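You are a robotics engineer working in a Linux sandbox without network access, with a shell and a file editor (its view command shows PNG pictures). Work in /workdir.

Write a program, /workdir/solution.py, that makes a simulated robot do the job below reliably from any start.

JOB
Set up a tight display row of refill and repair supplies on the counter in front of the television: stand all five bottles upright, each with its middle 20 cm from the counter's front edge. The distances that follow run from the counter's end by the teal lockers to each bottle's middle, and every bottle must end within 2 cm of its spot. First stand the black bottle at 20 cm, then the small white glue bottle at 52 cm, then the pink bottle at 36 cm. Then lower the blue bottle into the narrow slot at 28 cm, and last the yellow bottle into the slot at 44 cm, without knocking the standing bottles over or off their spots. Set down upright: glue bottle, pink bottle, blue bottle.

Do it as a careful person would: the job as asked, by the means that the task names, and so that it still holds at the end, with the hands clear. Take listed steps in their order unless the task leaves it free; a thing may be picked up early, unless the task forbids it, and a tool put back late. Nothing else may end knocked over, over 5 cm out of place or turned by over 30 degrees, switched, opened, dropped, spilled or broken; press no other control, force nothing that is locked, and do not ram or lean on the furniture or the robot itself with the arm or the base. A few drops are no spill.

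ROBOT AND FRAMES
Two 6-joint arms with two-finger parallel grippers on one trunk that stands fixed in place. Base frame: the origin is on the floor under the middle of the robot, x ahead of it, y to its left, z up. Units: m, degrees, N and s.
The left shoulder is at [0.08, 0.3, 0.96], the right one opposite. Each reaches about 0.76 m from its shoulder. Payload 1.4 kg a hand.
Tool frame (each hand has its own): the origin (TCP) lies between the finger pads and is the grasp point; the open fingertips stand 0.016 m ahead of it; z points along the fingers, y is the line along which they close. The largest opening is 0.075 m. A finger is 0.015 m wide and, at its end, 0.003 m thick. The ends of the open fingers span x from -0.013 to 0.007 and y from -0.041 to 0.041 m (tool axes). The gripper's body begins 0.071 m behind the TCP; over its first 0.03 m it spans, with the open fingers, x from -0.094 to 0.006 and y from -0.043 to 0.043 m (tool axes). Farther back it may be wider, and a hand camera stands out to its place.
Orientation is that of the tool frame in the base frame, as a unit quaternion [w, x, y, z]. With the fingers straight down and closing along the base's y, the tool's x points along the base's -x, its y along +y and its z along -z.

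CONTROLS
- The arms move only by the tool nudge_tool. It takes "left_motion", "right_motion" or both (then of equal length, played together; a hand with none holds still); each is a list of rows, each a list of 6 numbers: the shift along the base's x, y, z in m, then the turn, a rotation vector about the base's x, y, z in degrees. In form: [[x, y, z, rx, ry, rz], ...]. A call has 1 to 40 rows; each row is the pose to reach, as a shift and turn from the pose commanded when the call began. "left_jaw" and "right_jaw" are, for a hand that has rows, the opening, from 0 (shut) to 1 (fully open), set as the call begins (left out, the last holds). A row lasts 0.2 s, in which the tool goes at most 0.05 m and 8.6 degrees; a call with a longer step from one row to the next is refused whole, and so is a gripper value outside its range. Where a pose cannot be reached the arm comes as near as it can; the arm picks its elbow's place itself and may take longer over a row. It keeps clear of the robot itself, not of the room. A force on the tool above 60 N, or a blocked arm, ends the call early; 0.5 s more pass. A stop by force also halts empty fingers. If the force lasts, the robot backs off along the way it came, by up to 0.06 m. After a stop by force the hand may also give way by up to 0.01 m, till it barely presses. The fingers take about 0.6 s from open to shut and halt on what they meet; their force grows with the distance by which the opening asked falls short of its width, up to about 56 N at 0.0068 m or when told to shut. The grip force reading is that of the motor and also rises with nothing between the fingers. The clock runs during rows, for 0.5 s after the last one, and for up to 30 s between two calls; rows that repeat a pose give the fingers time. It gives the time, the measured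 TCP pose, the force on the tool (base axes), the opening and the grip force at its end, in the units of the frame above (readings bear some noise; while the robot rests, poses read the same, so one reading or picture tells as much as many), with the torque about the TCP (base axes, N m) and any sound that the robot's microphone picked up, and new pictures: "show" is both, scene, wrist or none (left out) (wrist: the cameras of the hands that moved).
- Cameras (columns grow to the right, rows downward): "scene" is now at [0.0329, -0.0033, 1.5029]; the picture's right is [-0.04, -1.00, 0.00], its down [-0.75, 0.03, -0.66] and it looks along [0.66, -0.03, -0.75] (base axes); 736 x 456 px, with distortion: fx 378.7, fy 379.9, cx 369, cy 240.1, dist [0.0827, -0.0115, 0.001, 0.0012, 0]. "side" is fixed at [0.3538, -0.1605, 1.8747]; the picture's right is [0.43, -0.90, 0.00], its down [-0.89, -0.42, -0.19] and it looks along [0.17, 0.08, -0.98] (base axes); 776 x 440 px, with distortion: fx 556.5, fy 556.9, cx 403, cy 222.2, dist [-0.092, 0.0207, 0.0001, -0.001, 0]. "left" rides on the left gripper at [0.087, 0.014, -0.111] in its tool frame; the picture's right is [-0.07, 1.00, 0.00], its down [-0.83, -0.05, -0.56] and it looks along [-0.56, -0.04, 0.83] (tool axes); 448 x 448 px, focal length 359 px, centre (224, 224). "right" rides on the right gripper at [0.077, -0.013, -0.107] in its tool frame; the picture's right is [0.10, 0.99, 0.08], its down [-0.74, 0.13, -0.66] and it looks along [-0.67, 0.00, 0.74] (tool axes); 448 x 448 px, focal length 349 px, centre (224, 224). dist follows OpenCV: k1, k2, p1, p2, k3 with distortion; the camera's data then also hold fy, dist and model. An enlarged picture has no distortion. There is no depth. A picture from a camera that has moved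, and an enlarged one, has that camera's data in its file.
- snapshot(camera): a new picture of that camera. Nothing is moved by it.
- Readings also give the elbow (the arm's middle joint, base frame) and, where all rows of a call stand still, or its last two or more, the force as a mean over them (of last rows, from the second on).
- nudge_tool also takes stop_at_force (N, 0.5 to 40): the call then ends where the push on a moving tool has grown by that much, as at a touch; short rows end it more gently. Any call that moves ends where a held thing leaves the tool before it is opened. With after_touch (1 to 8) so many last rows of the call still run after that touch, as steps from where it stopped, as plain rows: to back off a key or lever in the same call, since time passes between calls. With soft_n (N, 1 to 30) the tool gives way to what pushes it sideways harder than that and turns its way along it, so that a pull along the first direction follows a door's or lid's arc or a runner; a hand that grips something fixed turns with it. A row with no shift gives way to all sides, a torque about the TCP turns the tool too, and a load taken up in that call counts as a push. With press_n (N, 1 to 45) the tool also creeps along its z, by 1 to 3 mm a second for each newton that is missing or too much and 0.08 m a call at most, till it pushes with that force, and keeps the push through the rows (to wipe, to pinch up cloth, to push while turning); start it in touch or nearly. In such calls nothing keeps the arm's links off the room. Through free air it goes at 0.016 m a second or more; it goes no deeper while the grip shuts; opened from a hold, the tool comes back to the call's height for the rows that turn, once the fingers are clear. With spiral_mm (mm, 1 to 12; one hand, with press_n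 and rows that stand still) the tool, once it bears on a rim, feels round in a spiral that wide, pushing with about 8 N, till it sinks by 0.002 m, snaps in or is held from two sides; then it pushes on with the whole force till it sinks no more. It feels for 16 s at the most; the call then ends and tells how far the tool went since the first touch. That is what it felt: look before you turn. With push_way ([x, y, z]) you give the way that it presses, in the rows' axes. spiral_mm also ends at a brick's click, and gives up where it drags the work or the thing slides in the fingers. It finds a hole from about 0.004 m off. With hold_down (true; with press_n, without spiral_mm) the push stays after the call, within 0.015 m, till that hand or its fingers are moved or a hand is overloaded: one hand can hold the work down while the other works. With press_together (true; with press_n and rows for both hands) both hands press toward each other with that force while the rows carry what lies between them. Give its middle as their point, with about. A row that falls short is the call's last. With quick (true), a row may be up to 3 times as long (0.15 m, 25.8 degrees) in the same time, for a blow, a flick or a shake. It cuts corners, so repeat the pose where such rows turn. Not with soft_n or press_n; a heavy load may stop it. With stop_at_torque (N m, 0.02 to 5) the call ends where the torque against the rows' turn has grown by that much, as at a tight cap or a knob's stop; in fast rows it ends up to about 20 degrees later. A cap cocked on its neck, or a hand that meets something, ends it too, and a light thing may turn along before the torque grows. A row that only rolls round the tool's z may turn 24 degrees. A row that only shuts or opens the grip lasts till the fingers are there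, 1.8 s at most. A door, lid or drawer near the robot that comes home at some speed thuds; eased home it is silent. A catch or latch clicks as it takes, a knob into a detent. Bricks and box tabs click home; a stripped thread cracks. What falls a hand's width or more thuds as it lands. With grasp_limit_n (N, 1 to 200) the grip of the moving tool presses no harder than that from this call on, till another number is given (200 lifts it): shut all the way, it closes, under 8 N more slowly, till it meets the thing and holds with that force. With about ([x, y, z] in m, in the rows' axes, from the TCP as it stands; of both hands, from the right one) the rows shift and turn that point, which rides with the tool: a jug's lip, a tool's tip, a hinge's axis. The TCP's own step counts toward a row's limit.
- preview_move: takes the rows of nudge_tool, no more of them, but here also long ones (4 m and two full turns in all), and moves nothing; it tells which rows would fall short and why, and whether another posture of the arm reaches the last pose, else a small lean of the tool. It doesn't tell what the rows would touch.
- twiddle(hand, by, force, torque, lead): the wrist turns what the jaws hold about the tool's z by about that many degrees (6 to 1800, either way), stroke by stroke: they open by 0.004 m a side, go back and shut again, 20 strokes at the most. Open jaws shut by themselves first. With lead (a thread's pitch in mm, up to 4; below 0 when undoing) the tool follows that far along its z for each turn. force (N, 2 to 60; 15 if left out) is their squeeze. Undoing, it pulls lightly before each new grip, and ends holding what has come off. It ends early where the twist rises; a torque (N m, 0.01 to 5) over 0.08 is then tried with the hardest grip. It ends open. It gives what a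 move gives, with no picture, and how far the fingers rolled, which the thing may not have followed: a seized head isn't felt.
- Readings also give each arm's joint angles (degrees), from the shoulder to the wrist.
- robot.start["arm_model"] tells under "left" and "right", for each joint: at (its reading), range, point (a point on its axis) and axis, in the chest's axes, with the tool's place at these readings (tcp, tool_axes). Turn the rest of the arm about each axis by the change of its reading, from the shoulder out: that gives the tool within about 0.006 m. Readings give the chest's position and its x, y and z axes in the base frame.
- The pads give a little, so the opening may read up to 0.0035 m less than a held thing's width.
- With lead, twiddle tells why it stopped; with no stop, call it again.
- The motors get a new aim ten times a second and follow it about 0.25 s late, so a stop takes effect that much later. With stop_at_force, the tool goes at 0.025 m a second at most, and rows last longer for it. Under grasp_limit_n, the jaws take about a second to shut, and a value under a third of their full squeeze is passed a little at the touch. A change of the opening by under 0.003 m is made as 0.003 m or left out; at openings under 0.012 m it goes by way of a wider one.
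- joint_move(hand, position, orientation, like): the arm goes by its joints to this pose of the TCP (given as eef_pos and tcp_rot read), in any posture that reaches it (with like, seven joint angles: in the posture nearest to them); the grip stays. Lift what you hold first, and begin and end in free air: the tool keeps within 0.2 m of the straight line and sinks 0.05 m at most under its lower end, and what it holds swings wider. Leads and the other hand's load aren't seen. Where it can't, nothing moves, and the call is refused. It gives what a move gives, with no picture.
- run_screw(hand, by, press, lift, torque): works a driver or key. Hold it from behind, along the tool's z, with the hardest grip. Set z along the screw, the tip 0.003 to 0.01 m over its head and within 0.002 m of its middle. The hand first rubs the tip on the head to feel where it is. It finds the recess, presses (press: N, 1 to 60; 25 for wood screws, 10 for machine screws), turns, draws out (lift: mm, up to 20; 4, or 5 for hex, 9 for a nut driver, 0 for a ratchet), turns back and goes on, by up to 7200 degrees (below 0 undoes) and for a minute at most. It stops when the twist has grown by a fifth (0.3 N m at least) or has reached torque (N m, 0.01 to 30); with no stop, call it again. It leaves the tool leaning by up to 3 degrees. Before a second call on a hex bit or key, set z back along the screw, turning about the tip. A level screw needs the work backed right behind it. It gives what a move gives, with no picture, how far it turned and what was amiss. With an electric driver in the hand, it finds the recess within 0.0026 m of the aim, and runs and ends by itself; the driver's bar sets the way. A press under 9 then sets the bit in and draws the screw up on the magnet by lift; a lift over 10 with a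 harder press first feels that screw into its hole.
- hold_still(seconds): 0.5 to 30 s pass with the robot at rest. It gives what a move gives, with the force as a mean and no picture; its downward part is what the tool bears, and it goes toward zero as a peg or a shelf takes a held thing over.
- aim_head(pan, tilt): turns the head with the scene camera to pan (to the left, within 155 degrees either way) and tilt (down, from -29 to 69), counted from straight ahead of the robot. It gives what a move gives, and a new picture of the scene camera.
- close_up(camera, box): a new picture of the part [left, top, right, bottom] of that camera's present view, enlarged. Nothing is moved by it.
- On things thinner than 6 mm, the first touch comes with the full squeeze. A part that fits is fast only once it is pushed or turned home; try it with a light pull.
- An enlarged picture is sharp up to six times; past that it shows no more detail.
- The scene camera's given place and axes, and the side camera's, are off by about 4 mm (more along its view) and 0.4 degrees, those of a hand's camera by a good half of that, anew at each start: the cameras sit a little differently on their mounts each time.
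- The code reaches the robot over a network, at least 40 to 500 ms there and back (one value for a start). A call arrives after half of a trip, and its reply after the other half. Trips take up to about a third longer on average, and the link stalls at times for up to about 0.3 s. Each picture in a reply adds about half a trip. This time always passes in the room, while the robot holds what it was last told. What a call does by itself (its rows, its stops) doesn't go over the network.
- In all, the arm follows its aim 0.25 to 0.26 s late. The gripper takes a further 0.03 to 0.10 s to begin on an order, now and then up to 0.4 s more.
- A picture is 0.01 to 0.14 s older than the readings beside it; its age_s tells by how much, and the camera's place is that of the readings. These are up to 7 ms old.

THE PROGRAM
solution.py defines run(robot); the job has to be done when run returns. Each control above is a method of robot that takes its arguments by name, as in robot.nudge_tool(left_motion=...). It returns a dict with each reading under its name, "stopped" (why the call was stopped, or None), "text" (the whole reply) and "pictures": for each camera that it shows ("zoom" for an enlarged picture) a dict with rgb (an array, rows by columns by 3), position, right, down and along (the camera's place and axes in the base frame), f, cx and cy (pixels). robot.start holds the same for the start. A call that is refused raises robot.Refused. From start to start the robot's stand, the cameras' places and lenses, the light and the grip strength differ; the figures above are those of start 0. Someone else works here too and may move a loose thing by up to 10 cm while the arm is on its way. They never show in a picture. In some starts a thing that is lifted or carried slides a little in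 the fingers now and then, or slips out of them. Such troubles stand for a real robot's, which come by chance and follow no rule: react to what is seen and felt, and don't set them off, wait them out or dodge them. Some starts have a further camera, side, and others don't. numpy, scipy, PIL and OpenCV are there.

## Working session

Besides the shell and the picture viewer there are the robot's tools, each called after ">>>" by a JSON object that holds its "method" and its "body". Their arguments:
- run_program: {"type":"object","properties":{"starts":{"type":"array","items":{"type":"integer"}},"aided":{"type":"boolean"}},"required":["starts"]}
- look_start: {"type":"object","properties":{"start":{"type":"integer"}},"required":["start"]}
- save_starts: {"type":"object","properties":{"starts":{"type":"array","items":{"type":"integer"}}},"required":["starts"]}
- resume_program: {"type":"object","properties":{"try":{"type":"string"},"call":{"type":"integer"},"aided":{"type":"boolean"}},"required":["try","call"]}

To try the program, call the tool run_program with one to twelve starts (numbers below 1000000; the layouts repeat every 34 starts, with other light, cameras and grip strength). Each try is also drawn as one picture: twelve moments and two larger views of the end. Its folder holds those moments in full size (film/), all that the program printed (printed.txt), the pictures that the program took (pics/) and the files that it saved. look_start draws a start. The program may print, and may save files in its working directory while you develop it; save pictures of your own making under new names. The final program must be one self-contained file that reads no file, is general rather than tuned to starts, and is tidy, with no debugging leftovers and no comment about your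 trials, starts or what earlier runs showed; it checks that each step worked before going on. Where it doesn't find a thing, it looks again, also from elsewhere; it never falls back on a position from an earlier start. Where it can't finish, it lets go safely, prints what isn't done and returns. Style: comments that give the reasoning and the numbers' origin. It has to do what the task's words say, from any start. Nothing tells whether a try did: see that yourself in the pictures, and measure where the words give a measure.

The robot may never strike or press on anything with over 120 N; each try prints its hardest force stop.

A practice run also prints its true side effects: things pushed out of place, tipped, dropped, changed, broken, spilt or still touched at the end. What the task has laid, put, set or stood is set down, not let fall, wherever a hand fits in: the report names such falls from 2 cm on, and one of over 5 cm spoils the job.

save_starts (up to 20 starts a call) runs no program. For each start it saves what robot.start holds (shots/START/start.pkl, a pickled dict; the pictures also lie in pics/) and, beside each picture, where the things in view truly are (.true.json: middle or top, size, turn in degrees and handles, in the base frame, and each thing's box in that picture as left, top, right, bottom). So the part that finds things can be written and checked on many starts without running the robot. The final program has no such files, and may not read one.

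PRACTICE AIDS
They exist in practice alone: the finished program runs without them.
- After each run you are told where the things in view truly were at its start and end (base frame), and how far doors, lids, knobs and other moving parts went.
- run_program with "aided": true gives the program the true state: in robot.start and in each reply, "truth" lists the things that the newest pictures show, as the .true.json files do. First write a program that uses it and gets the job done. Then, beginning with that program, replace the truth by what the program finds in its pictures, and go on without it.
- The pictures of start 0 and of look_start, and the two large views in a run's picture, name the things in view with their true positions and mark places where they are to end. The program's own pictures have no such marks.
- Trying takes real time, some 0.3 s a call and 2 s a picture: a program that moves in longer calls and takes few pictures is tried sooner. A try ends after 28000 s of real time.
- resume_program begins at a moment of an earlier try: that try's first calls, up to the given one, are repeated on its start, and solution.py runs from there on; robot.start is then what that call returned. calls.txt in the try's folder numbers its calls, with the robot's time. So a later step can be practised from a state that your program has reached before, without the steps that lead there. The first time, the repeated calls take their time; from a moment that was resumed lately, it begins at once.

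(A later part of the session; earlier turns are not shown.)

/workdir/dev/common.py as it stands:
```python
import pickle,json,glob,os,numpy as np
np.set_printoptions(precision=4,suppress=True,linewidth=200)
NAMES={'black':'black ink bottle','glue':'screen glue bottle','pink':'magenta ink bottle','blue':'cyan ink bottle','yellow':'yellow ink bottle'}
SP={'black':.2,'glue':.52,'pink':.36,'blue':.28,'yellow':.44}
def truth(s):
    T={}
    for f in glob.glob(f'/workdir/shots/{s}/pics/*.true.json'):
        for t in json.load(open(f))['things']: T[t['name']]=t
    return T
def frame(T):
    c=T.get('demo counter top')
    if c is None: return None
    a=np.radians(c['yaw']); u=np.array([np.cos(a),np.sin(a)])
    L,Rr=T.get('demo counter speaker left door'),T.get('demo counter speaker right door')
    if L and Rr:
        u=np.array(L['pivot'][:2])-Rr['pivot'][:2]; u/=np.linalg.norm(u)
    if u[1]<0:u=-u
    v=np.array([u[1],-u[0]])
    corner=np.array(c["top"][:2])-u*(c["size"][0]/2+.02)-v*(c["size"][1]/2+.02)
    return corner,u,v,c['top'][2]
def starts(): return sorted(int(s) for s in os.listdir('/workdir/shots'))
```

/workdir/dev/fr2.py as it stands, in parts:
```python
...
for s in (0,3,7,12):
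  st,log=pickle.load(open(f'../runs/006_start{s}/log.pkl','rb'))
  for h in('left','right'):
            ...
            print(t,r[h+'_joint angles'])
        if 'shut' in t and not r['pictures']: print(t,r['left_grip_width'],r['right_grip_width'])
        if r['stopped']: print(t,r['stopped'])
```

>>> {"method": "run_program", "body": {"starts": [0,2,3,4,7,9], "aided": true}}

```text
start 0: the program ran to its end; ended at 165 s after 132 calls; force stops 0; side effects: none; picture: runs/007_start0/film.png
truly, at the start (base frame, m): black ink bottle middle [0.52, -0.216, 0.937], turned 80.0 degrees; demo counter top top [0.831, 0.662, 0.878], turned -95.0 degrees; screen glue bottle middle [0.541, 0.028, 0.925], turned 79.0 degrees; magenta ink bottle middle [0.537, -0.109, 0.937], turned 93.0 degrees; cyan ink bottle middle [0.54, -0.356, 0.937], turned 97.0 degrees; yellow ink bottle middle [0.572, 0.145, 0.937], turned 81.0 degrees; AA battery pack middle [0.639, 0.404, 0.888], turned -65.0 degrees; demo counter speaker right door middle [0.491, -0.236, 0.467], turned to 0.0 degrees (shut 0.0, open 110.0); demo counter speaker left door middle [0.53, 0.211, 0.467], turned to 0.0 degrees (shut 0.0, open 110.0)
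truly, at the end (base frame, m): black ink bottle middle [0.661, -0.274, 0.937], turned 70.0 degrees; demo counter top top [0.831, 0.662, 0.878], turned -95.0 degrees; screen glue bottle middle [0.686, 0.038, 0.925], turned 100.0 degrees; magenta ink bottle middle [0.675, -0.114, 0.937], turned 81.0 degrees; cyan ink bottle middle [0.667, -0.194, 0.937], turned 100.0 degrees; yellow ink bottle middle [0.681, -0.034, 0.937], turned 71.0 degrees; AA battery pack middle [0.639, 0.404, 0.888], turned -65.0 degrees; phone case pack middle [0.665, 0.665, 0.887], turned -67.0 degrees
truly, parts that move: demo counter speaker right door turns from 0 (shut) to 110 (open) degrees: 0 at the start, 0 to 0 on the way, 0 at the end; demo counter speaker left door turns from 0 (shut) to 110 (open) degrees: 0 at the start, 0 to 0 on the way, 0 at the end; television power switch turns from 0 (shut) to 50 (open) degrees: -0 at the start, -0 to -0 on the way, -0 at the end; media box power switch turns from 0 (shut) to 50 (open) degrees: 0 at the start, 0 to 0 on the way, 0 at the end; media box next channel key slides from 0 (shut) to 2 (open) mm: -0 at the start, -0 to -0 on the way, -0 at the end
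lift yellow [0.574, 0.147, 0.95, 2, 81.0]
yellow via r 149.9 e [-2.   0.2 -4.7] [-0.3  0.8  0.1] bias [1.2 1.5 7.7] F [6.0, 5.5, -0.9] 0.0517 
    truth yellow via yellow [0.591, -0.028, 0.957, 1, 69.0]
yellow over r 152.5 e [-0.1  0.4  2.2] [ 0.5 -0.  -0.3] bias [ 2.8  1.3 11.5] F [-0.7, 0.8, -1.3] 0.0517 
    truth yellow over yellow [0.678, -0.034, 0.964, 1, 68.0]
yellow down r 154.7 e [0.9 0.3 3.4] [ 0.3 -0.7  0.2] bias [2.9 0.9 9.7] F [-3.9, -2.0, 1.3] 0.0515 
  lag 0.008100000000000107 [2.3 1.3 0.1] [5.9, 3.9, 2.5]
    truth yellow down yellow [0.681, -0.034, 0.937, 1, 69.0]
yellow open 156.9 [0.679, -0.0359, 0.9537] 0.0615 0.0 
    truth yellow open yellow [0.682, -0.033, 0.937, 0, 69.0]
yellow back r 158.9 e [ 0.3  1.2 -5. ] [-0.   0.1  0.1] bias [-0.4  1.  -1.7] F [8.9, 5.1, 0.1] 0.0615 
    truth yellow back yellow [0.681, -0.034, 0.937, 0, 71.0]
yellow away r 164.7 e [-2.   0.1 -2.6] [ 0.4  0.4 -0.2] bias [-0.6  0.   2.3] F [-1.6, 2.9, -4.0] 0.0745 
RESULT yellow [2.2 3.3]

start 2: the program ran to its end; ended at 178 s after 132 calls; force stops 0; side effects: none; picture: runs/007_start2/film.png
truly, at the start (base frame, m): black ink bottle middle [0.519, 0.029, 0.947], turned 86.0 degrees; demo counter top top [0.77, 0.929, 0.882], turned -91.0 degrees; screen glue bottle middle [0.534, 0.255, 0.934], turned 99.0 degrees; magenta ink bottle middle [0.528, 0.136, 0.947], turned 98.0 degrees; cyan ink bottle middle [0.544, -0.086, 0.947], turned 94.0 degrees; yellow ink bottle middle [0.554, 0.372, 0.947], turned 104.0 degrees; AA battery pack middle [0.575, 0.587, 0.892], turned -115.0 degrees
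truly, at the end (base frame, m): black ink bottle middle [0.669, -0.024, 0.947], turned 74.0 degrees; demo counter top top [0.77, 0.929, 0.882], turned -91.0 degrees; screen glue bottle middle [0.675, 0.299, 0.934], turned 115.0 degrees; magenta ink bottle middle [0.67, 0.137, 0.947], turned 109.0 degrees; cyan ink bottle middle [0.667, 0.056, 0.947], turned 83.0 degrees; yellow ink bottle middle [0.671, 0.218, 0.947], turned 94.0 degrees; AA battery pack middle [0.575, 0.587, 0.892], turned -115.0 degrees
truly, parts that move: television power switch turns from 0 (shut) to 50 (open) degrees: -0 at the start, -0 to -0 on the way, -0 at the end; media box power switch turns from 0 (shut) to 50 (open) degrees: 0 at the start, 0 to 0 on the way, 0 at the end; media box next channel key slides from 0 (shut) to 2 (open) mm: -0 at the start, -0 to -0 on the way, -0 at the end
 F [-2.4, 0.0, -5.5] 0.0588 
    truth yellow lift yellow [0.545, 0.371, 0.949, 3, 104.0]
yellow via l 163.0 e [ -7.3   3.  -19.3] [ 1.6  3.4 -0.5] bias [ 9.5  2.  18.3] F [-6.2, 2.0, -5.1] 0.0588 
    truth yellow via yellow [0.574, 0.227, 0.951, 2, 94.0]
yellow over l 166.1 e [-0.6  0.2 -9.7] [0.4 1.3 0. ] bias [15.3 -0.4 33.8] F [-10.7, 1.5, -6.3] 0.0588 
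    truth yellow over yellow [0.666, 0.219, 0.96, 1, 94.0]
yellow down l 167.9 e [ 3.2 -0.5  5.8] [-0.1 -1.1  0. ] bias [15.8 -0.5 41.5] F [-1.8, -0.1, -0.5] 0.0588 
  lag 0.009700000000000042 [4.3 0.1 1.7] [2.5, -1.5, -0.2]
    truth yellow down yellow [0.671, 0.219, 0.947, 0, 94.0]
yellow open 170.5 [0.6787, 0.2199, 0.981] 0.0688 0.1 
    truth yellow open yellow [0.671, 0.218, 0.947, 0, 94.0]
yellow back l 172.7 e [ 0.2  1.1 -2.4] [ 0.1  0.1 -0.1] bias [-0.6  0.   0.9] F [7.5, -1.0, -0.8] 0.0688 
yellow away l 177.8 e [-1.7 -1.8  2.5] [-0.4 -0.  -0. ] bias [-0.7 -0.8  2.8] F [-1.3, -3.7, -4.5] 0.0748 
RESULT yellow [ 3.4 -2.7]

start 3: the program ran to its end; ended at 183 s after 132 calls; force stops 0; side effects: none; picture: runs/007_start3/film.png
truly, at the start (base frame, m): black ink bottle middle [0.477, -0.232, 0.949], turned 72.0 degrees; demo counter top top [0.796, 0.661, 0.885], turned -95.0 degrees; screen glue bottle middle [0.506, 0.024, 0.936], turned 89.0 degrees; magenta ink bottle middle [0.508, -0.102, 0.949], turned 70.0 degrees; cyan ink bottle middle [0.492, -0.35, 0.949], turned 81.0 degrees; yellow ink bottle middle [0.549, 0.124, 0.949], turned 100.0 degrees; AA battery pack middle [0.571, 0.37, 0.895], turned -156.0 degrees; phone case pack middle [0.662, 0.646, 0.894], turned 82.0 degrees; demo counter speaker left door middle [0.497, 0.209, 0.474], turned to 0.0 degrees (shut 0.0, open 110.0); demo counter speaker right door middle [0.458, -0.238, 0.474], turned to 0.0 degrees (shut 0.0, open 110.0)
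truly, at the end (base frame, m): black ink bottle middle [0.628, -0.285, 0.949], turned 62.0 degrees; demo counter top top [0.796, 0.661, 0.885], turned -95.0 degrees; screen glue bottle middle [0.654, 0.035, 0.936], turned 113.0 degrees; magenta ink bottle middle [0.645, -0.126, 0.949], turned 56.0 degrees; cyan ink bottle middle [0.635, -0.206, 0.949], turned 78.0 degrees; yellow ink bottle middle [0.649, -0.046, 0.949], turned 85.0 degrees; phone case pack middle [0.662, 0.646, 0.894], turned 82.0 degrees; AA battery pack middle [0.571, 0.37, 0.895], turned -156.0 degrees
truly, parts that move: demo counter speaker left door turns from 0 (shut) to 110 (open) degrees: 0 at the start, 0 to 0 on the way, 0 at the end; demo counter speaker right door turns from 0 (shut) to 110 (open) degrees: 0 at the start, 0 to 0 on the way, 0 at the end; television power switch turns from 0 (shut) to 50 (open) degrees: -0 at the start, -0 to -0 on the way, -0 at the end; media box power switch turns from 0 (shut) to 50 (open) degrees: 0 at the start, 0 to 0 on the way, 0 at the end; media box next channel key slides from 0 (shut) to 2 (open) mm: -0 at the start, -0 to -0 on the way, -0 at the end
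 yellow [0.548, 0.112, 0.953, 9, 98.0]
yellow via r 164.8 e [-1.5 -0.6 -6.8] [-0.4  1.3  0.2] bias [ 3.6  2.6 17.2] F [7.2, 7.2, -2.5] 0.0563 
    truth yellow via yellow [0.556, -0.038, 0.97, 7, 86.0]
yellow over r 167.9 e [-1.6  0.6  2.1] [0.2 0.3 0.3] bias [ 4.8  3.  22.7] F [3.7, 3.1, 0.1] 0.0563 
    truth yellow over yellow [0.64, -0.043, 0.979, 6, 86.0]
yellow down r 170.4 e [ 1.9 -0.1  2.9] [ 0.6 -0.7 -0.2] bias [ 6.   2.5 21. ] F [2.5, 2.3, 0.4] 0.0562 
  lag 0.006800000000000028 [ 4.2  1.  -1.2] [1.3, 1.5, -0.3]
  lag 0.010700000000000043 [ 5.   1.7 -1.3] [4.2, 2.1, 1.9]
    truth yellow down yellow [0.648, -0.043, 0.951, 4, 85.0]
yellow open 174.2 [0.6501, -0.0377, 0.9669] 0.0662 0.5 
    truth yellow open yellow [0.649, -0.046, 0.949, 0, 85.0]
yellow back r 176.5 e [-2.3 -1.1 -7.9] [-1.2  0.9  0.1] bias [ 0.2  0.2 -1. ] F [9.2, 6.1, 1.1] 0.0662 
yellow away r 182.5 e [ 1.3 -0.2  4.5] [ 0.5 -0.4  0.2] bias [2.  1.1 5.3] F [-0.4, 0.7, -1.1] 0.0751 
RESULT yellow [ 2.9 -7.2]

start 4: the program ran to its end; ended at 190 s after 129 calls; force stops 0; side effects: none; picture: runs/007_start4/film.png
truly, at the start (base frame, m): black ink bottle middle [0.569, -0.168, 0.937], turned 82.0 degrees; demo counter top top [0.788, 0.743, 0.874], turned -90.0 degrees; screen glue bottle middle [0.57, 0.059, 0.924], turned 104.0 degrees; magenta ink bottle middle [0.567, -0.054, 0.937], turned 77.0 degrees; cyan ink bottle middle [0.576, -0.285, 0.937], turned 71.0 degrees; yellow ink bottle middle [0.581, 0.178, 0.937], turned 106.0 degrees; AA battery pack middle [0.619, 0.392, 0.884], turned -70.0 degrees; demo counter speaker left door middle [0.531, 0.266, 0.462], turned to 0.0 degrees (shut 0.0, open 110.0)
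truly, at the end (base frame, m): black ink bottle middle [0.7, -0.205, 0.937], turned 70.0 degrees; demo counter top top [0.788, 0.743, 0.874], turned -90.0 degrees; screen glue bottle middle [0.708, 0.12, 0.924], turned 126.0 degrees; magenta ink bottle middle [0.699, -0.044, 0.937], turned 66.0 degrees; cyan ink bottle middle [0.7, -0.125, 0.937], turned 69.0 degrees; yellow ink bottle middle [0.703, 0.038, 0.937], turned 100.0 degrees; AA battery pack middle [0.619, 0.392, 0.884], turned -70.0 degrees; phone case pack middle [0.608, 0.752, 0.883], turned -65.0 degrees
truly, parts that move: demo counter speaker left door turns from 0 (shut) to 110 (open) degrees: 0 at the start, 0 to 0 on the way, 0 at the end; television power switch turns from 0 (shut) to 50 (open) degrees: -0 at the start, -0 to -0 on the way, -0 at the end; media box power switch turns from 0 (shut) to 50 (open) degrees: 0 at the start, 0 to 0 on the way, 0 at the end; media box next channel key slides from 0 (shut) to 2 (open) mm: -0 at the start, -0 to -0 on the way, -0 at the end
 1.2] F [-0.9, -0.7, -7.1] 0.0559 
    truth yellow lift yellow [0.564, 0.193, 0.94, 5, 92.0]
yellow via l 173.3 e [-1.5 -0.6 -3. ] [ 1.  -0.  -0.7] bias [ 5.9 -1.7 18. ] F [-7.7, 5.3, -2.9] 0.0559 
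    truth yellow via yellow [0.614, 0.04, 0.955, 2, 103.0]
yellow over l 176.4 e [ 1.4  0.6 -3.3] [0.3 0.1 0. ] bias [ 7.1 -1.2 20.4] F [-11.4, 6.5, -4.7] 0.0559 
    truth yellow over yellow [0.701, 0.039, 0.954, 2, 104.0]
yellow down l 178.8 e [ 3.8 -1.4 10. ] [-0.9 -1.9 -0.1] bias [ 6.  -1.7 23. ] F [8.0, -4.2, 0.5] 0.0559 
    truth yellow down yellow [0.704, 0.037, 0.938, 1, 104.0]
yellow open 180.4 [0.7002, 0.0314, 0.9653] 0.0658 0.0 
    truth yellow open yellow [0.705, 0.037, 0.937, 0, 103.0]
yellow back l 182.8 e [ 0.1 -0.9 -3.4] [ 0.4 -0.  -0.3] bias [-0.7  0.4  1.2] F [8.4, -4.5, 1.1] 0.0658 
    truth yellow back yellow [0.703, 0.038, 0.937, 0, 100.0]
yellow away l 189.0 e [-1.9  1.5  0.2] [-0.3 -0.1  0.5] bias [-0.8  1.2  3.9] F [0.1, -2.4, -0.6] 0.0749 
RESULT yellow [5. 5.]

start 7: the program crashed; ended at 121 s after 97 calls; force stops 0; side effects: ink stock1 is still touched; picture: runs/007_start7/film.png
truly, at the start (base frame, m): black ink bottle middle [0.588, -0.036, 0.937], turned 84.0 degrees; demo counter top top [0.751, 0.892, 0.873], turned -85.0 degrees; screen glue bottle middle [0.588, 0.198, 0.923], turned 96.0 degrees; magenta ink bottle middle [0.578, 0.083, 0.937], turned 108.0 degrees; cyan ink bottle middle [0.618, -0.146, 0.937], turned 104.0 degrees; yellow ink bottle middle [0.59, 0.316, 0.937], turned 96.0 degrees; AA battery pack middle [0.651, 0.527, 0.883], turned -109.0 degrees
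truly, at the end (base frame, m): black ink bottle middle [0.747, -0.06, 0.937], turned 73.0 degrees; demo counter top top [0.751, 0.892, 0.873], turned -85.0 degrees; screen glue bottle middle [0.724, 0.255, 0.923], turned 119.0 degrees; magenta ink bottle middle [0.733, 0.095, 0.937], turned 118.0 degrees; cyan ink bottle middle [0.619, -0.151, 0.937], turned 98.0 degrees; yellow ink bottle middle [0.59, 0.316, 0.937], turned 96.0 degrees; television power switch middle [0.95, -0.145, 0.956], turned to -0.0 degrees (shut 0.0, open 50.0)
truly, parts that move: television power switch turns from 0 (shut) to 50 (open) degrees: -0 at the start, -0 to -0 on the way, -0 at the end; media box power switch turns from 0 (shut) to 50 (open) degrees: 0 at the start, 0 to 0 on the way, 0 at the end; media box next channel key slides from 0 (shut) to 2 (open) mm: -0 at the start, -0 to -0 on the way, -0 at the end



































































































































































































































































































































































































































































































































































































































































































































































































































































































































































































































































































































































































































































































































































































































































































































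Traceback (most recent call last):
  File "solution.py", line 64, in run
    try: job(L)
         ~~~^^^
  File "solution.py", line 146, in job
    e=g('down',(G-UP*0.004,o2),step=0.005,learn=False)
  File "solution.py", line 120, in g
    def g(tag,*w,**k): L.tag=n+' '+tag; return a.move(*w,**k)
                                               ~~~~~~^^^^^^^^
  File "solution.py", line 52, in move
    r=s.link('nudge_tool',**{s.side+'_motion':rows},**kw); s.cmd=cs[-1]
  File "solution.py", line 20, in __call__
    r=getattr(s.robot,name)(**k); s.note(name,r)
Refused: the rows must be a list of 1 to 40 entries

start 9: the program ran to its end; ended at 185 s after 132 calls; force stops 0; side effects: none; picture: runs/007_start9/film.png
truly, at the start (base frame, m): black ink bottle middle [0.513, -0.154, 0.932], turned 111.0 degrees; screen glue bottle middle [0.497, 0.091, 0.92], turned 85.0 degrees; magenta ink bottle middle [0.503, -0.026, 0.932], turned 87.0 degrees; cyan ink bottle middle [0.541, -0.284, 0.932], turned 97.0 degrees; yellow ink bottle middle [0.505, 0.207, 0.932], turned 102.0 degrees; AA battery pack middle [0.57, 0.456, 0.884], turned -77.0 degrees; media box power switch middle [0.773, 0.499, 0.922], turned to 0.0 degrees (shut 0.0, open 50.0); demo counter speaker left door middle [0.46, 0.273, 0.462], turned to 0.0 degrees (shut 0.0, open 110.0); demo counter speaker right door middle [0.488, -0.175, 0.462], turned to 0.0 degrees (shut 0.0, open 110.0)
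truly, at the end (base frame, m): black ink bottle middle [0.662, -0.186, 0.932], turned 101.0 degrees; screen glue bottle middle [0.647, 0.131, 0.92], turned 109.0 degrees; magenta ink bottle middle [0.654, -0.023, 0.932], turned 79.0 degrees; cyan ink bottle middle [0.656, -0.106, 0.932], turned 103.0 degrees; yellow ink bottle middle [0.648, 0.05, 0.932], turned 111.0 degrees; AA battery pack middle [0.57, 0.456, 0.884], turned -77.0 degrees
truly, parts that move: media box power switch turns from 0 (shut) to 50 (open) degrees: 0 at the start, 0 to 0 on the way, 0 at the end; demo counter speaker left door turns from 0 (shut) to 110 (open) degrees: 0 at the start, 0 to 0 on the way, 0 at the end; demo counter speaker right door turns from 0 (shut) to 110 (open) degrees: 0 at the start, 0 to 0 on the way, 0 at the end; television power switch turns from 0 (shut) to 50 (open) degrees: -0 at the start, -0 to -0 on the way, -0 at the end; media box next channel key slides from 0 (shut) to 2 (open) mm: -0 at the start, -0 to -0 on the way, -0 at the end
 1.4] F [-0.6, -0.5, -5.8] 0.0519 
    truth yellow lift yellow [0.497, 0.21, 0.933, 2, 100.0]
yellow via l 169.8 e [-0.6  1.2 -6. ] [ 1.5  0.4 -0.5] bias [ 9.2 -2.2 19.4] F [-8.5, 7.7, -4.8] 0.0519 
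    truth yellow via yellow [0.56, 0.05, 0.949, 4, 111.0]
yellow over l 172.6 e [-0.8 -0.7 -3.7] [-0.1  0.3 -0. ] bias [ 9.7 -3.1 24.2] F [-13.1, 7.6, -5.4] 0.0519 
    truth yellow over yellow [0.644, 0.049, 0.95, 3, 112.0]
yellow down l 174.9 e [ 3.2 -1.2  8. ] [-0.8 -1.1 -0.1] bias [10.3 -2.5 27.1] F [1.6, -2.5, 0.6] 0.0517 
    truth yellow down yellow [0.648, 0.049, 0.933, 2, 112.0]
yellow open 176.5 [0.6485, 0.0471, 0.9559] 0.0628 0.0 
    truth yellow open yellow [0.648, 0.05, 0.932, 0, 112.0]
yellow back l 178.8 e [ 2.1  0.5 -1.9] [ 0.3 -0.1  0.5] bias [0.6 0.4 1.4] F [6.2, -3.3, 0.7] 0.0628 
    truth yellow back yellow [0.648, 0.05, 0.932, 0, 111.0]
yellow away l 184.7 e [-1.7  1.1 -0.1] [-0.7 -0.2 -0.5] bias [-1.1 -0.   2.9] F [-0.7, -4.8, -5.7] 0.0748 
RESULT yellow [3.5 0.2]
```

```bash
cd /workdir; cp solution.py dev/exp4.py; grep -A14 'PLAN blue' runs/007_start7/printed.txt | sed 's/  */ /g' | cut -c1-260; grep -A12 'PLAN yellow' runs/007_start4/printed.txt| sed 's/  */ /g' | cut -c1-200;  grep -h -E 'LOST|reach' runs/007_*/printed.txt | cut -c1-30,100-260; grep -h ' lift [lr]' runs/007_*/printed.txt | sed 's/  */ /g' | cut -c1-70 | sort | awk 'NR%2'
```

```text
PLAN blue left 17 -7.000000000000002 4.999999999999998 -0.020063004648913862
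blue hover l 109.8 e [-2.3 -2.1 4.5] [-0.3 -0.2 -0.1] bias [ 0.6 -1.5 2. ] F [-6.8, 11.2, -5.4] 0.0746 
blue far l 111.9 e [ 2.8 1.6 -4.7] [0.6 0.2 0.2] bias [ 2.4 0.2 -1.6] F [-0.3, 1.1, 1.9] 0.0746 
blue pre l 113.7 e [ 0.6 -0.1 3.6] [-0.3 -0.2 0.2] bias [ 0.2 -1.1 2.2] F [-11.3, 12.2, -0.9] 0.0746 
blue at l 115.7 e [-5.5 5.9 -1.4] [-0.2 -0.4 -0.4] bias [-0.3 -1. -0.7] F [2.2, -3.0, -0.9] 0.0746 
blue shut 117.6 [0.6103, -0.1516, 0.9489] 0.0566 25.4 
 truth blue shut blue [0.62, -0.151, 0.937, 0, 98.0]
blue lift l 118.7 e [-11.7 6.8 -25. ] [ 0.4 0.1 -0.7] bias [ 4.1 -5.7 0.5] F [-2.1, 1.9, 0.4] 0.0566 left hand out of reach, approached as far as the arm can: row 1 (row 1: the arm is stretched; short by 0.005 m and 1.0 degrees)
blue via l 119.7 e [ -40.4 -161.8 -25.1] [ 0.3 0.1 -12.8] bias [ 13.5 -11.1 20.5] F [-2.1, 3.1, 0.5] 0.0566 left hand out of reach, approached as far as the arm can: row 1 (row 1: the arm is stretched; short by 0.015 m and 1.0 degrees)
blue over l 120.8 e [-127.2 -171.3 -25.3] [ 0.5 0.4 -13. ] bias [ 45.8 118.3 40.6] F [-1.5, 2.1, -0.2] 0.0566 left hand out of reach, approached as far as the arm can: row 1 (row 1: the arm is stretched; short by 0.022 m and 2.0 degrees)
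 truth blue over blue [0.619, -0.151, 0.937, 1, 98.0]




PLAN yellow left 20 -11.999999999999996 3.508354649267438e-15 0.018450554432409005
yellow hover l 157.2 e [-1.2 -1. 2.2] [ 0.4 0. -0.2] bias [0.1 0. 4. ] F [-3.0, 2.5, -5.3] 0.0749 
yellow far l 159.6 e [ 4.1 -0.8 2.7] [-0.1 -0.3 0.1] bias [1.1 0.9 2.3] F [-0.4, -0.9, 3.8] 0.0749 
yellow pre l 161.9 e [-2.8 2.2 -2.4] [-0.2 0.2 -0.1] bias [-2.2 1.5 0.1] F [-4.6, -0.2, 1.1] 0.0749 
yellow at l 164.3 e [ 1. -0.9 1.1] [-0.1 -0.2 -0.1] bias [ 0.1 -0.3 2.1] F [-4.2, 2.0, 0.1] 0.0749 
yellow shut 166.6 [0.5708, 0.1865, 0.9575] 0.0559 29.4 
 truth yellow shut yellow [0.571, 0.191, 0.937, 0, 92.0]
yellow lift l 168.7 e [ -8.2 2.6 -21. ] [1.1 4. 0.2] bias [-0.7 0.4 1.2] F [-0.9, -0.7, -7.1] 0.0559 
 truth yellow lift yellow [0.564, 0.193, 0.94, 5, 92.0]
yellow via l 173.3 e [-1.5 -0.6 -3. ] [ 1. -0. -0.7] bias [ 5.9 -1.7 18. ] F [-7.7, 5.3, -2.9] 0.0559 
 truth yellow via yellow [0.614, 0.04, 0.955, 2, 103.0]
yellow over l 176.4 e [ 1.4 0.6 -3.3] [0.3 0.1 0. ] bias [ 7.1 -1.2 20.4] F [-11.4, 6.5, -4.7] 0.0559 
 truth yellow over yellow [0.701, 0.039, 0.954, 2, 104.0]
blue lift l 118.7 e [-11.7   6.0566  left hand out of reach, approached as far as the arm can: row 1 (row 1: the arm is stretched; short by 0.005 m and 1.0 degrees)
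blue via l 119.7 e [ -40.4 -16, 0.5] 0.0566  left hand out of reach, approached as far as the arm can: row 1 (row 1: the arm is stretched; short by 0.015 m and 1.0 degrees)
blue over l 120.8 e [-127.2 -11, -0.2] 0.0566  left hand out of reach, approached as far as the arm can: row 1 (row 1: the arm is stretched; short by 0.022 m and 2.0 degrees)
black lift r 22.4 e [-2.9 -0.7 -5.5] [-0.3 1.3 0.1] bias [0.8 0.3 2.2]
black lift r 24.9 e [ -6.7 -2.6 -12.9] [-0.8 2.9 -0.1] bias [ 0.8 -0.5
black lift r 26.5 e [ -8.6 -2. -21.6] [-1. 4. 0.] bias [0.3 0.7 2.3] F
blue lift l 118.7 e [-11.7 6.8 -25. ] [ 0.4 0.1 -0.7] bias [ 4.1 -5.7 
blue lift r 112.9 e [-2.8 0.8 -6.6] [ 0.4 1.7 -0.1] bias [1.2 0.4 1.6]
blue lift r 129.0 e [-11.4 0.5 -21.7] [0. 4.3 0. ] bias [-0.2 0.1 2.4]
glue lift l 52.3 e [-0.1 0.5 -5. ] [ 0.4 0.8 -0. ] bias [ 0.1 -0.3 -0.
glue lift l 59.0 e [-1.9 1.6 -5.3] [ 0.6 0.8 -0.1] bias [ 0.5 -0.1 0.8
glue lift l 62.0 e [-2.2 1.9 -4.3] [ 0.6 1. -0.1] bias [0.7 0.4 0.7] F
pink lift l 87.6 e [ -5.9 2.4 -21.1] [ 1.9 3.5 -0.2] bias [ 0.4 -0.6 0
pink lift r 84.7 e [-3.4 -0.9 -8.1] [-0.9 1.5 0.2] bias [-0. 0.5 1.7] 
pink lift r 96.5 e [ -8.8 -6.6 -21.9] [-2.8 3.9 0. ] bias [0.8 0.1 0.8
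yellow lift l 158.8 e [-12.6 -2.5 -21.8] [-0.7 4.6 -0. ] bias [-0.6 0.
yellow lift l 168.7 e [ -8.2 2.6 -21. ] [1.1 4. 0.2] bias [-0.7 0.4 1.
yellow lift r 160.2 e [ -4.3 -3. -22.8] [-2.6 2.8 0.3] bias [ 0.2 0.2 
```

```bash
cd /workdir/dev; cat >> common.py <<'E'
import cv2
def load(run):
    """list of (tag, name, reply) with picture paths"""
    log=pickle.load(open(run+'/log.pkl','rb'))
    for i,(tag,name,r) in enumerate(log):
        for k,p in r['pictures'].items(): p['path']=f'{run}/pics/{i:03d}_{k}.png'
    return log
def withrgb(p): return {**p,'rgb':cv2.imread(p['path'])[...,::-1].copy()}
def sheet(ims,cols,out,sc=1,labels=None):
    ims=[cv2.resize(i,None,fx=sc,fy=sc,interpolation=cv2.INTER_AREA) for i in ims]
    w=max(i.shape[1] for i in ims);h=max(i.shape[0] for i in ims)
    S=np.zeros((h*((len(ims)+cols-1)//cols),w*cols,3),np.uint8)
    for k,i in enumerate(ims):
        if i.ndim==2: i=np.dstack([i]*3)
        i=np.ascontiguousarray(i)
        if labels: cv2.putText(i,labels[k],(2,12),0,0.42,(0,255,0),1)
        S[h*(k//cols):h*(k//cols)+i.shape[0],w*(k%cols):w*(k%cols)+i.shape[1]]=i
    cv2.imwrite(out,S[...,::-1])
E
cat > show.py <<'E'
import sys,re
from common import *
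pat,cols,sc=sys.argv[1],int(sys.argv[2]),float(sys.argv[3]);ims=[];lab=[]
for run in sys.argv[4:]:
    for i,(tag,name,r) in enumerate(load(run)):
        if re.search(pat,f'{i} {tag}'):
            for p in r['pictures'].values(): ims.append(withrgb(p)['rgb']);lab.append(f"{run.split('_start')[-1]}:{i} {tag}")
sheet(ims,cols,'/workdir/dev/a.png',sc,lab)
E
python3 show.py 'black (far|pre|at|lift|over)|blue (over|lift)' 7 0.55 ../runs/007_start{0,2,3,4,7}
```

```text
[ WARN:0@0.016] global loadsave.cpp:275 findDecoder imread_('../runs/007_start0/pics/011_right.png'): can't open/read file: check file path/integrity
Traceback (most recent call last):
  File "/workdir/dev/show.py", line 7, in <module>
    for p in r['pictures'].values(): ims.append(withrgb(p)['rgb']);lab.append(f"{run.split('_start')[-1]}:{i} {tag}")
                                                ~~~~~~~^^^
  File "/workdir/dev/common.py", line 29, in withrgb
    def withrgb(p): return {**p,'rgb':cv2.imread(p['path'])[...,::-1].copy()}
                                      ~~~~~~~~~~~~~~~~~~~~~^^^^^^^^^^
TypeError: 'NoneType' object is not subscriptable
```

View /workdir/dev/a.png

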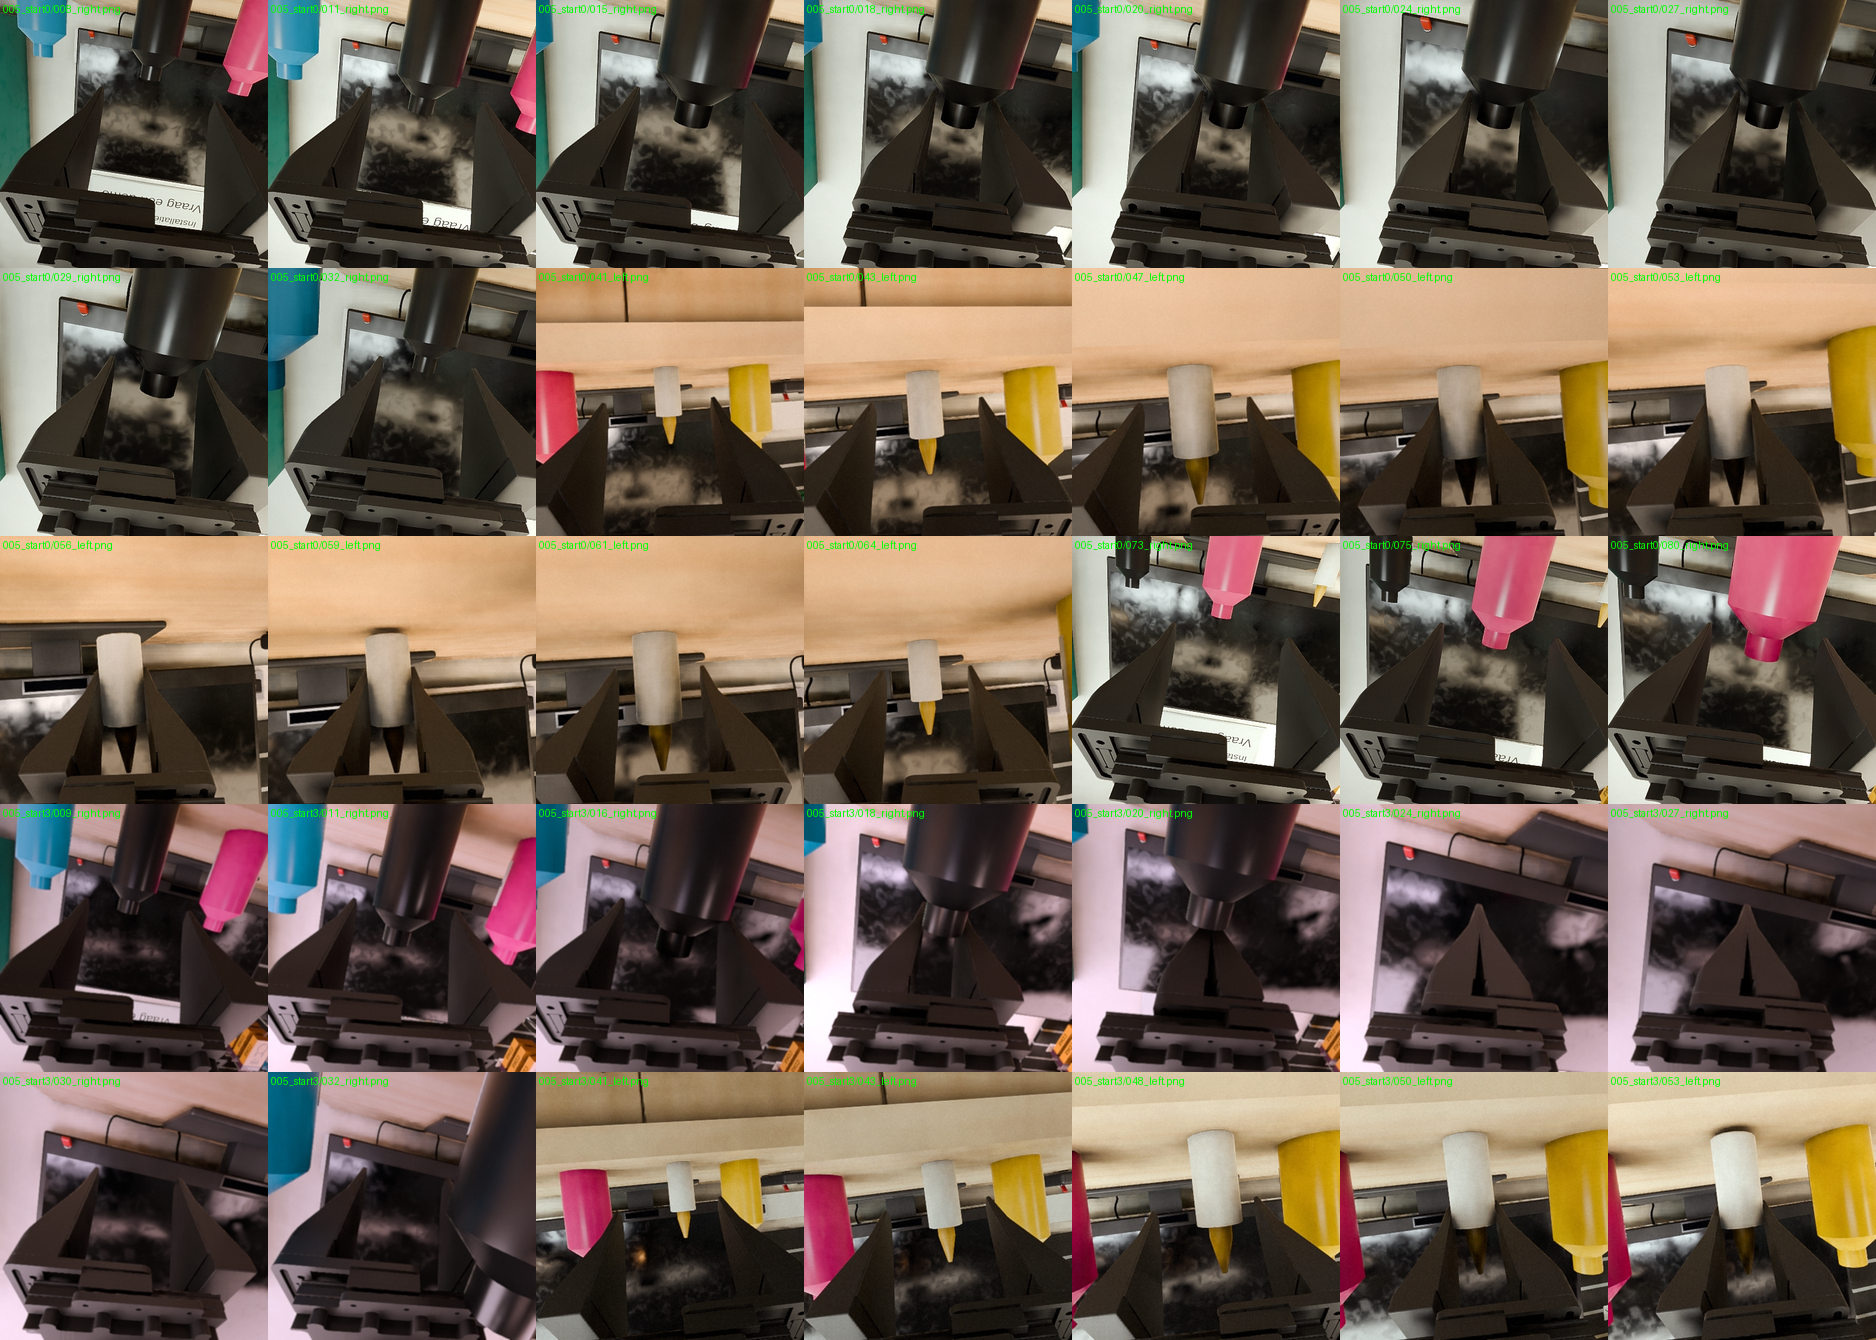

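```bash
cd /workdir; ls runs/007_start0/pics | grep png | tr '\n' ' '; head -14 runs/007_start0/calls.txt | tr '\n' ';'; df -h . | tail -1; du -sh runs/007_start0
```

```text
000_left.png 000_right.png 000_scene.png 000_side.png 004_scene.png 005_zoom.png 006_zoom.png 007_zoom.png 008_zoom.png 010_zoom.png 013_right.png 015_right.png 017_right.png 020_right.png 022_right.png 024_right.png 027_right.png 030_right.png 032_right.png 035_right.png 037_zoom.png 040_zoom.png 042_left.png 044_left.png 047_left.png 049_left.png 051_left.png 054_left.png 056_left.png 060_left.png 062_left.png 064_left.png 067_zoom.png 069_zoom.png 072_right.png 074_right.png 076_right.png 079_right.png 081_right.png 083_right.png 086_right.png 089_right.png 091_right.png 094_right.png 097_zoom.png 099_zoom.png 101_right.png 104_right.png 106_right.png 108_right.png 111_right.png 113_right.png 116_right.png 119_right.png 121_right.png 123_right.png 126_zoom.png 128_zoom.png 131_right.png 133_right.png 135_right.png 137_right.png 140_right.png 142_right.png 144_right.png 148_right.png 150_right.png 152_right.png 155_zoom.png 1 4.0 s nudge_tool;2 8.0 s nudge_tool;3 9.3 s aim_head;4 9.4 s close_up;5 9.6 s close_up;6 9.8 s close_up;7 9.9 s close_up;8 13.0 s nudge_tool;9 13.1 s close_up;10 14.8 s nudge_tool;11 14.9 s snapshot;12 16.6 s nudge_tool;13 16.7 s snapshot;14 18.6 s nudge_tool;/dev/vda        252G  2.0G   80G   3% /
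26M	runs/007_start0
```

```bash
cd /workdir/dev; python3 - <<'E'
s=open('common.py').read()
s=s.replace("""    for i,(tag,name,r) in enumerate(log):
        for k,p in r['pictures'].items(): p['path']=f'{run}/pics/{i:03d}_{k}.png'
""","""    fs={k:iter(sorted(glob.glob(f'{run}/pics/*_{k}.png'),key=lambda f:int(os.path.basename(f).split('_')[0]))) for k in('left','right','scene','side','zoom')}
    for i,(tag,name,r) in enumerate(log):
        for k,p in r['pictures'].items(): p['path']=next(fs[k],None)
""")
open('common.py','w').write(s)
E
rm a.png; python3 show.py 'black (far|pre|at|lift|over)|blue (over|lift)' 7 0.55 ../runs/007_start{0,2,3,4,7}
```

```text
(no output)
```

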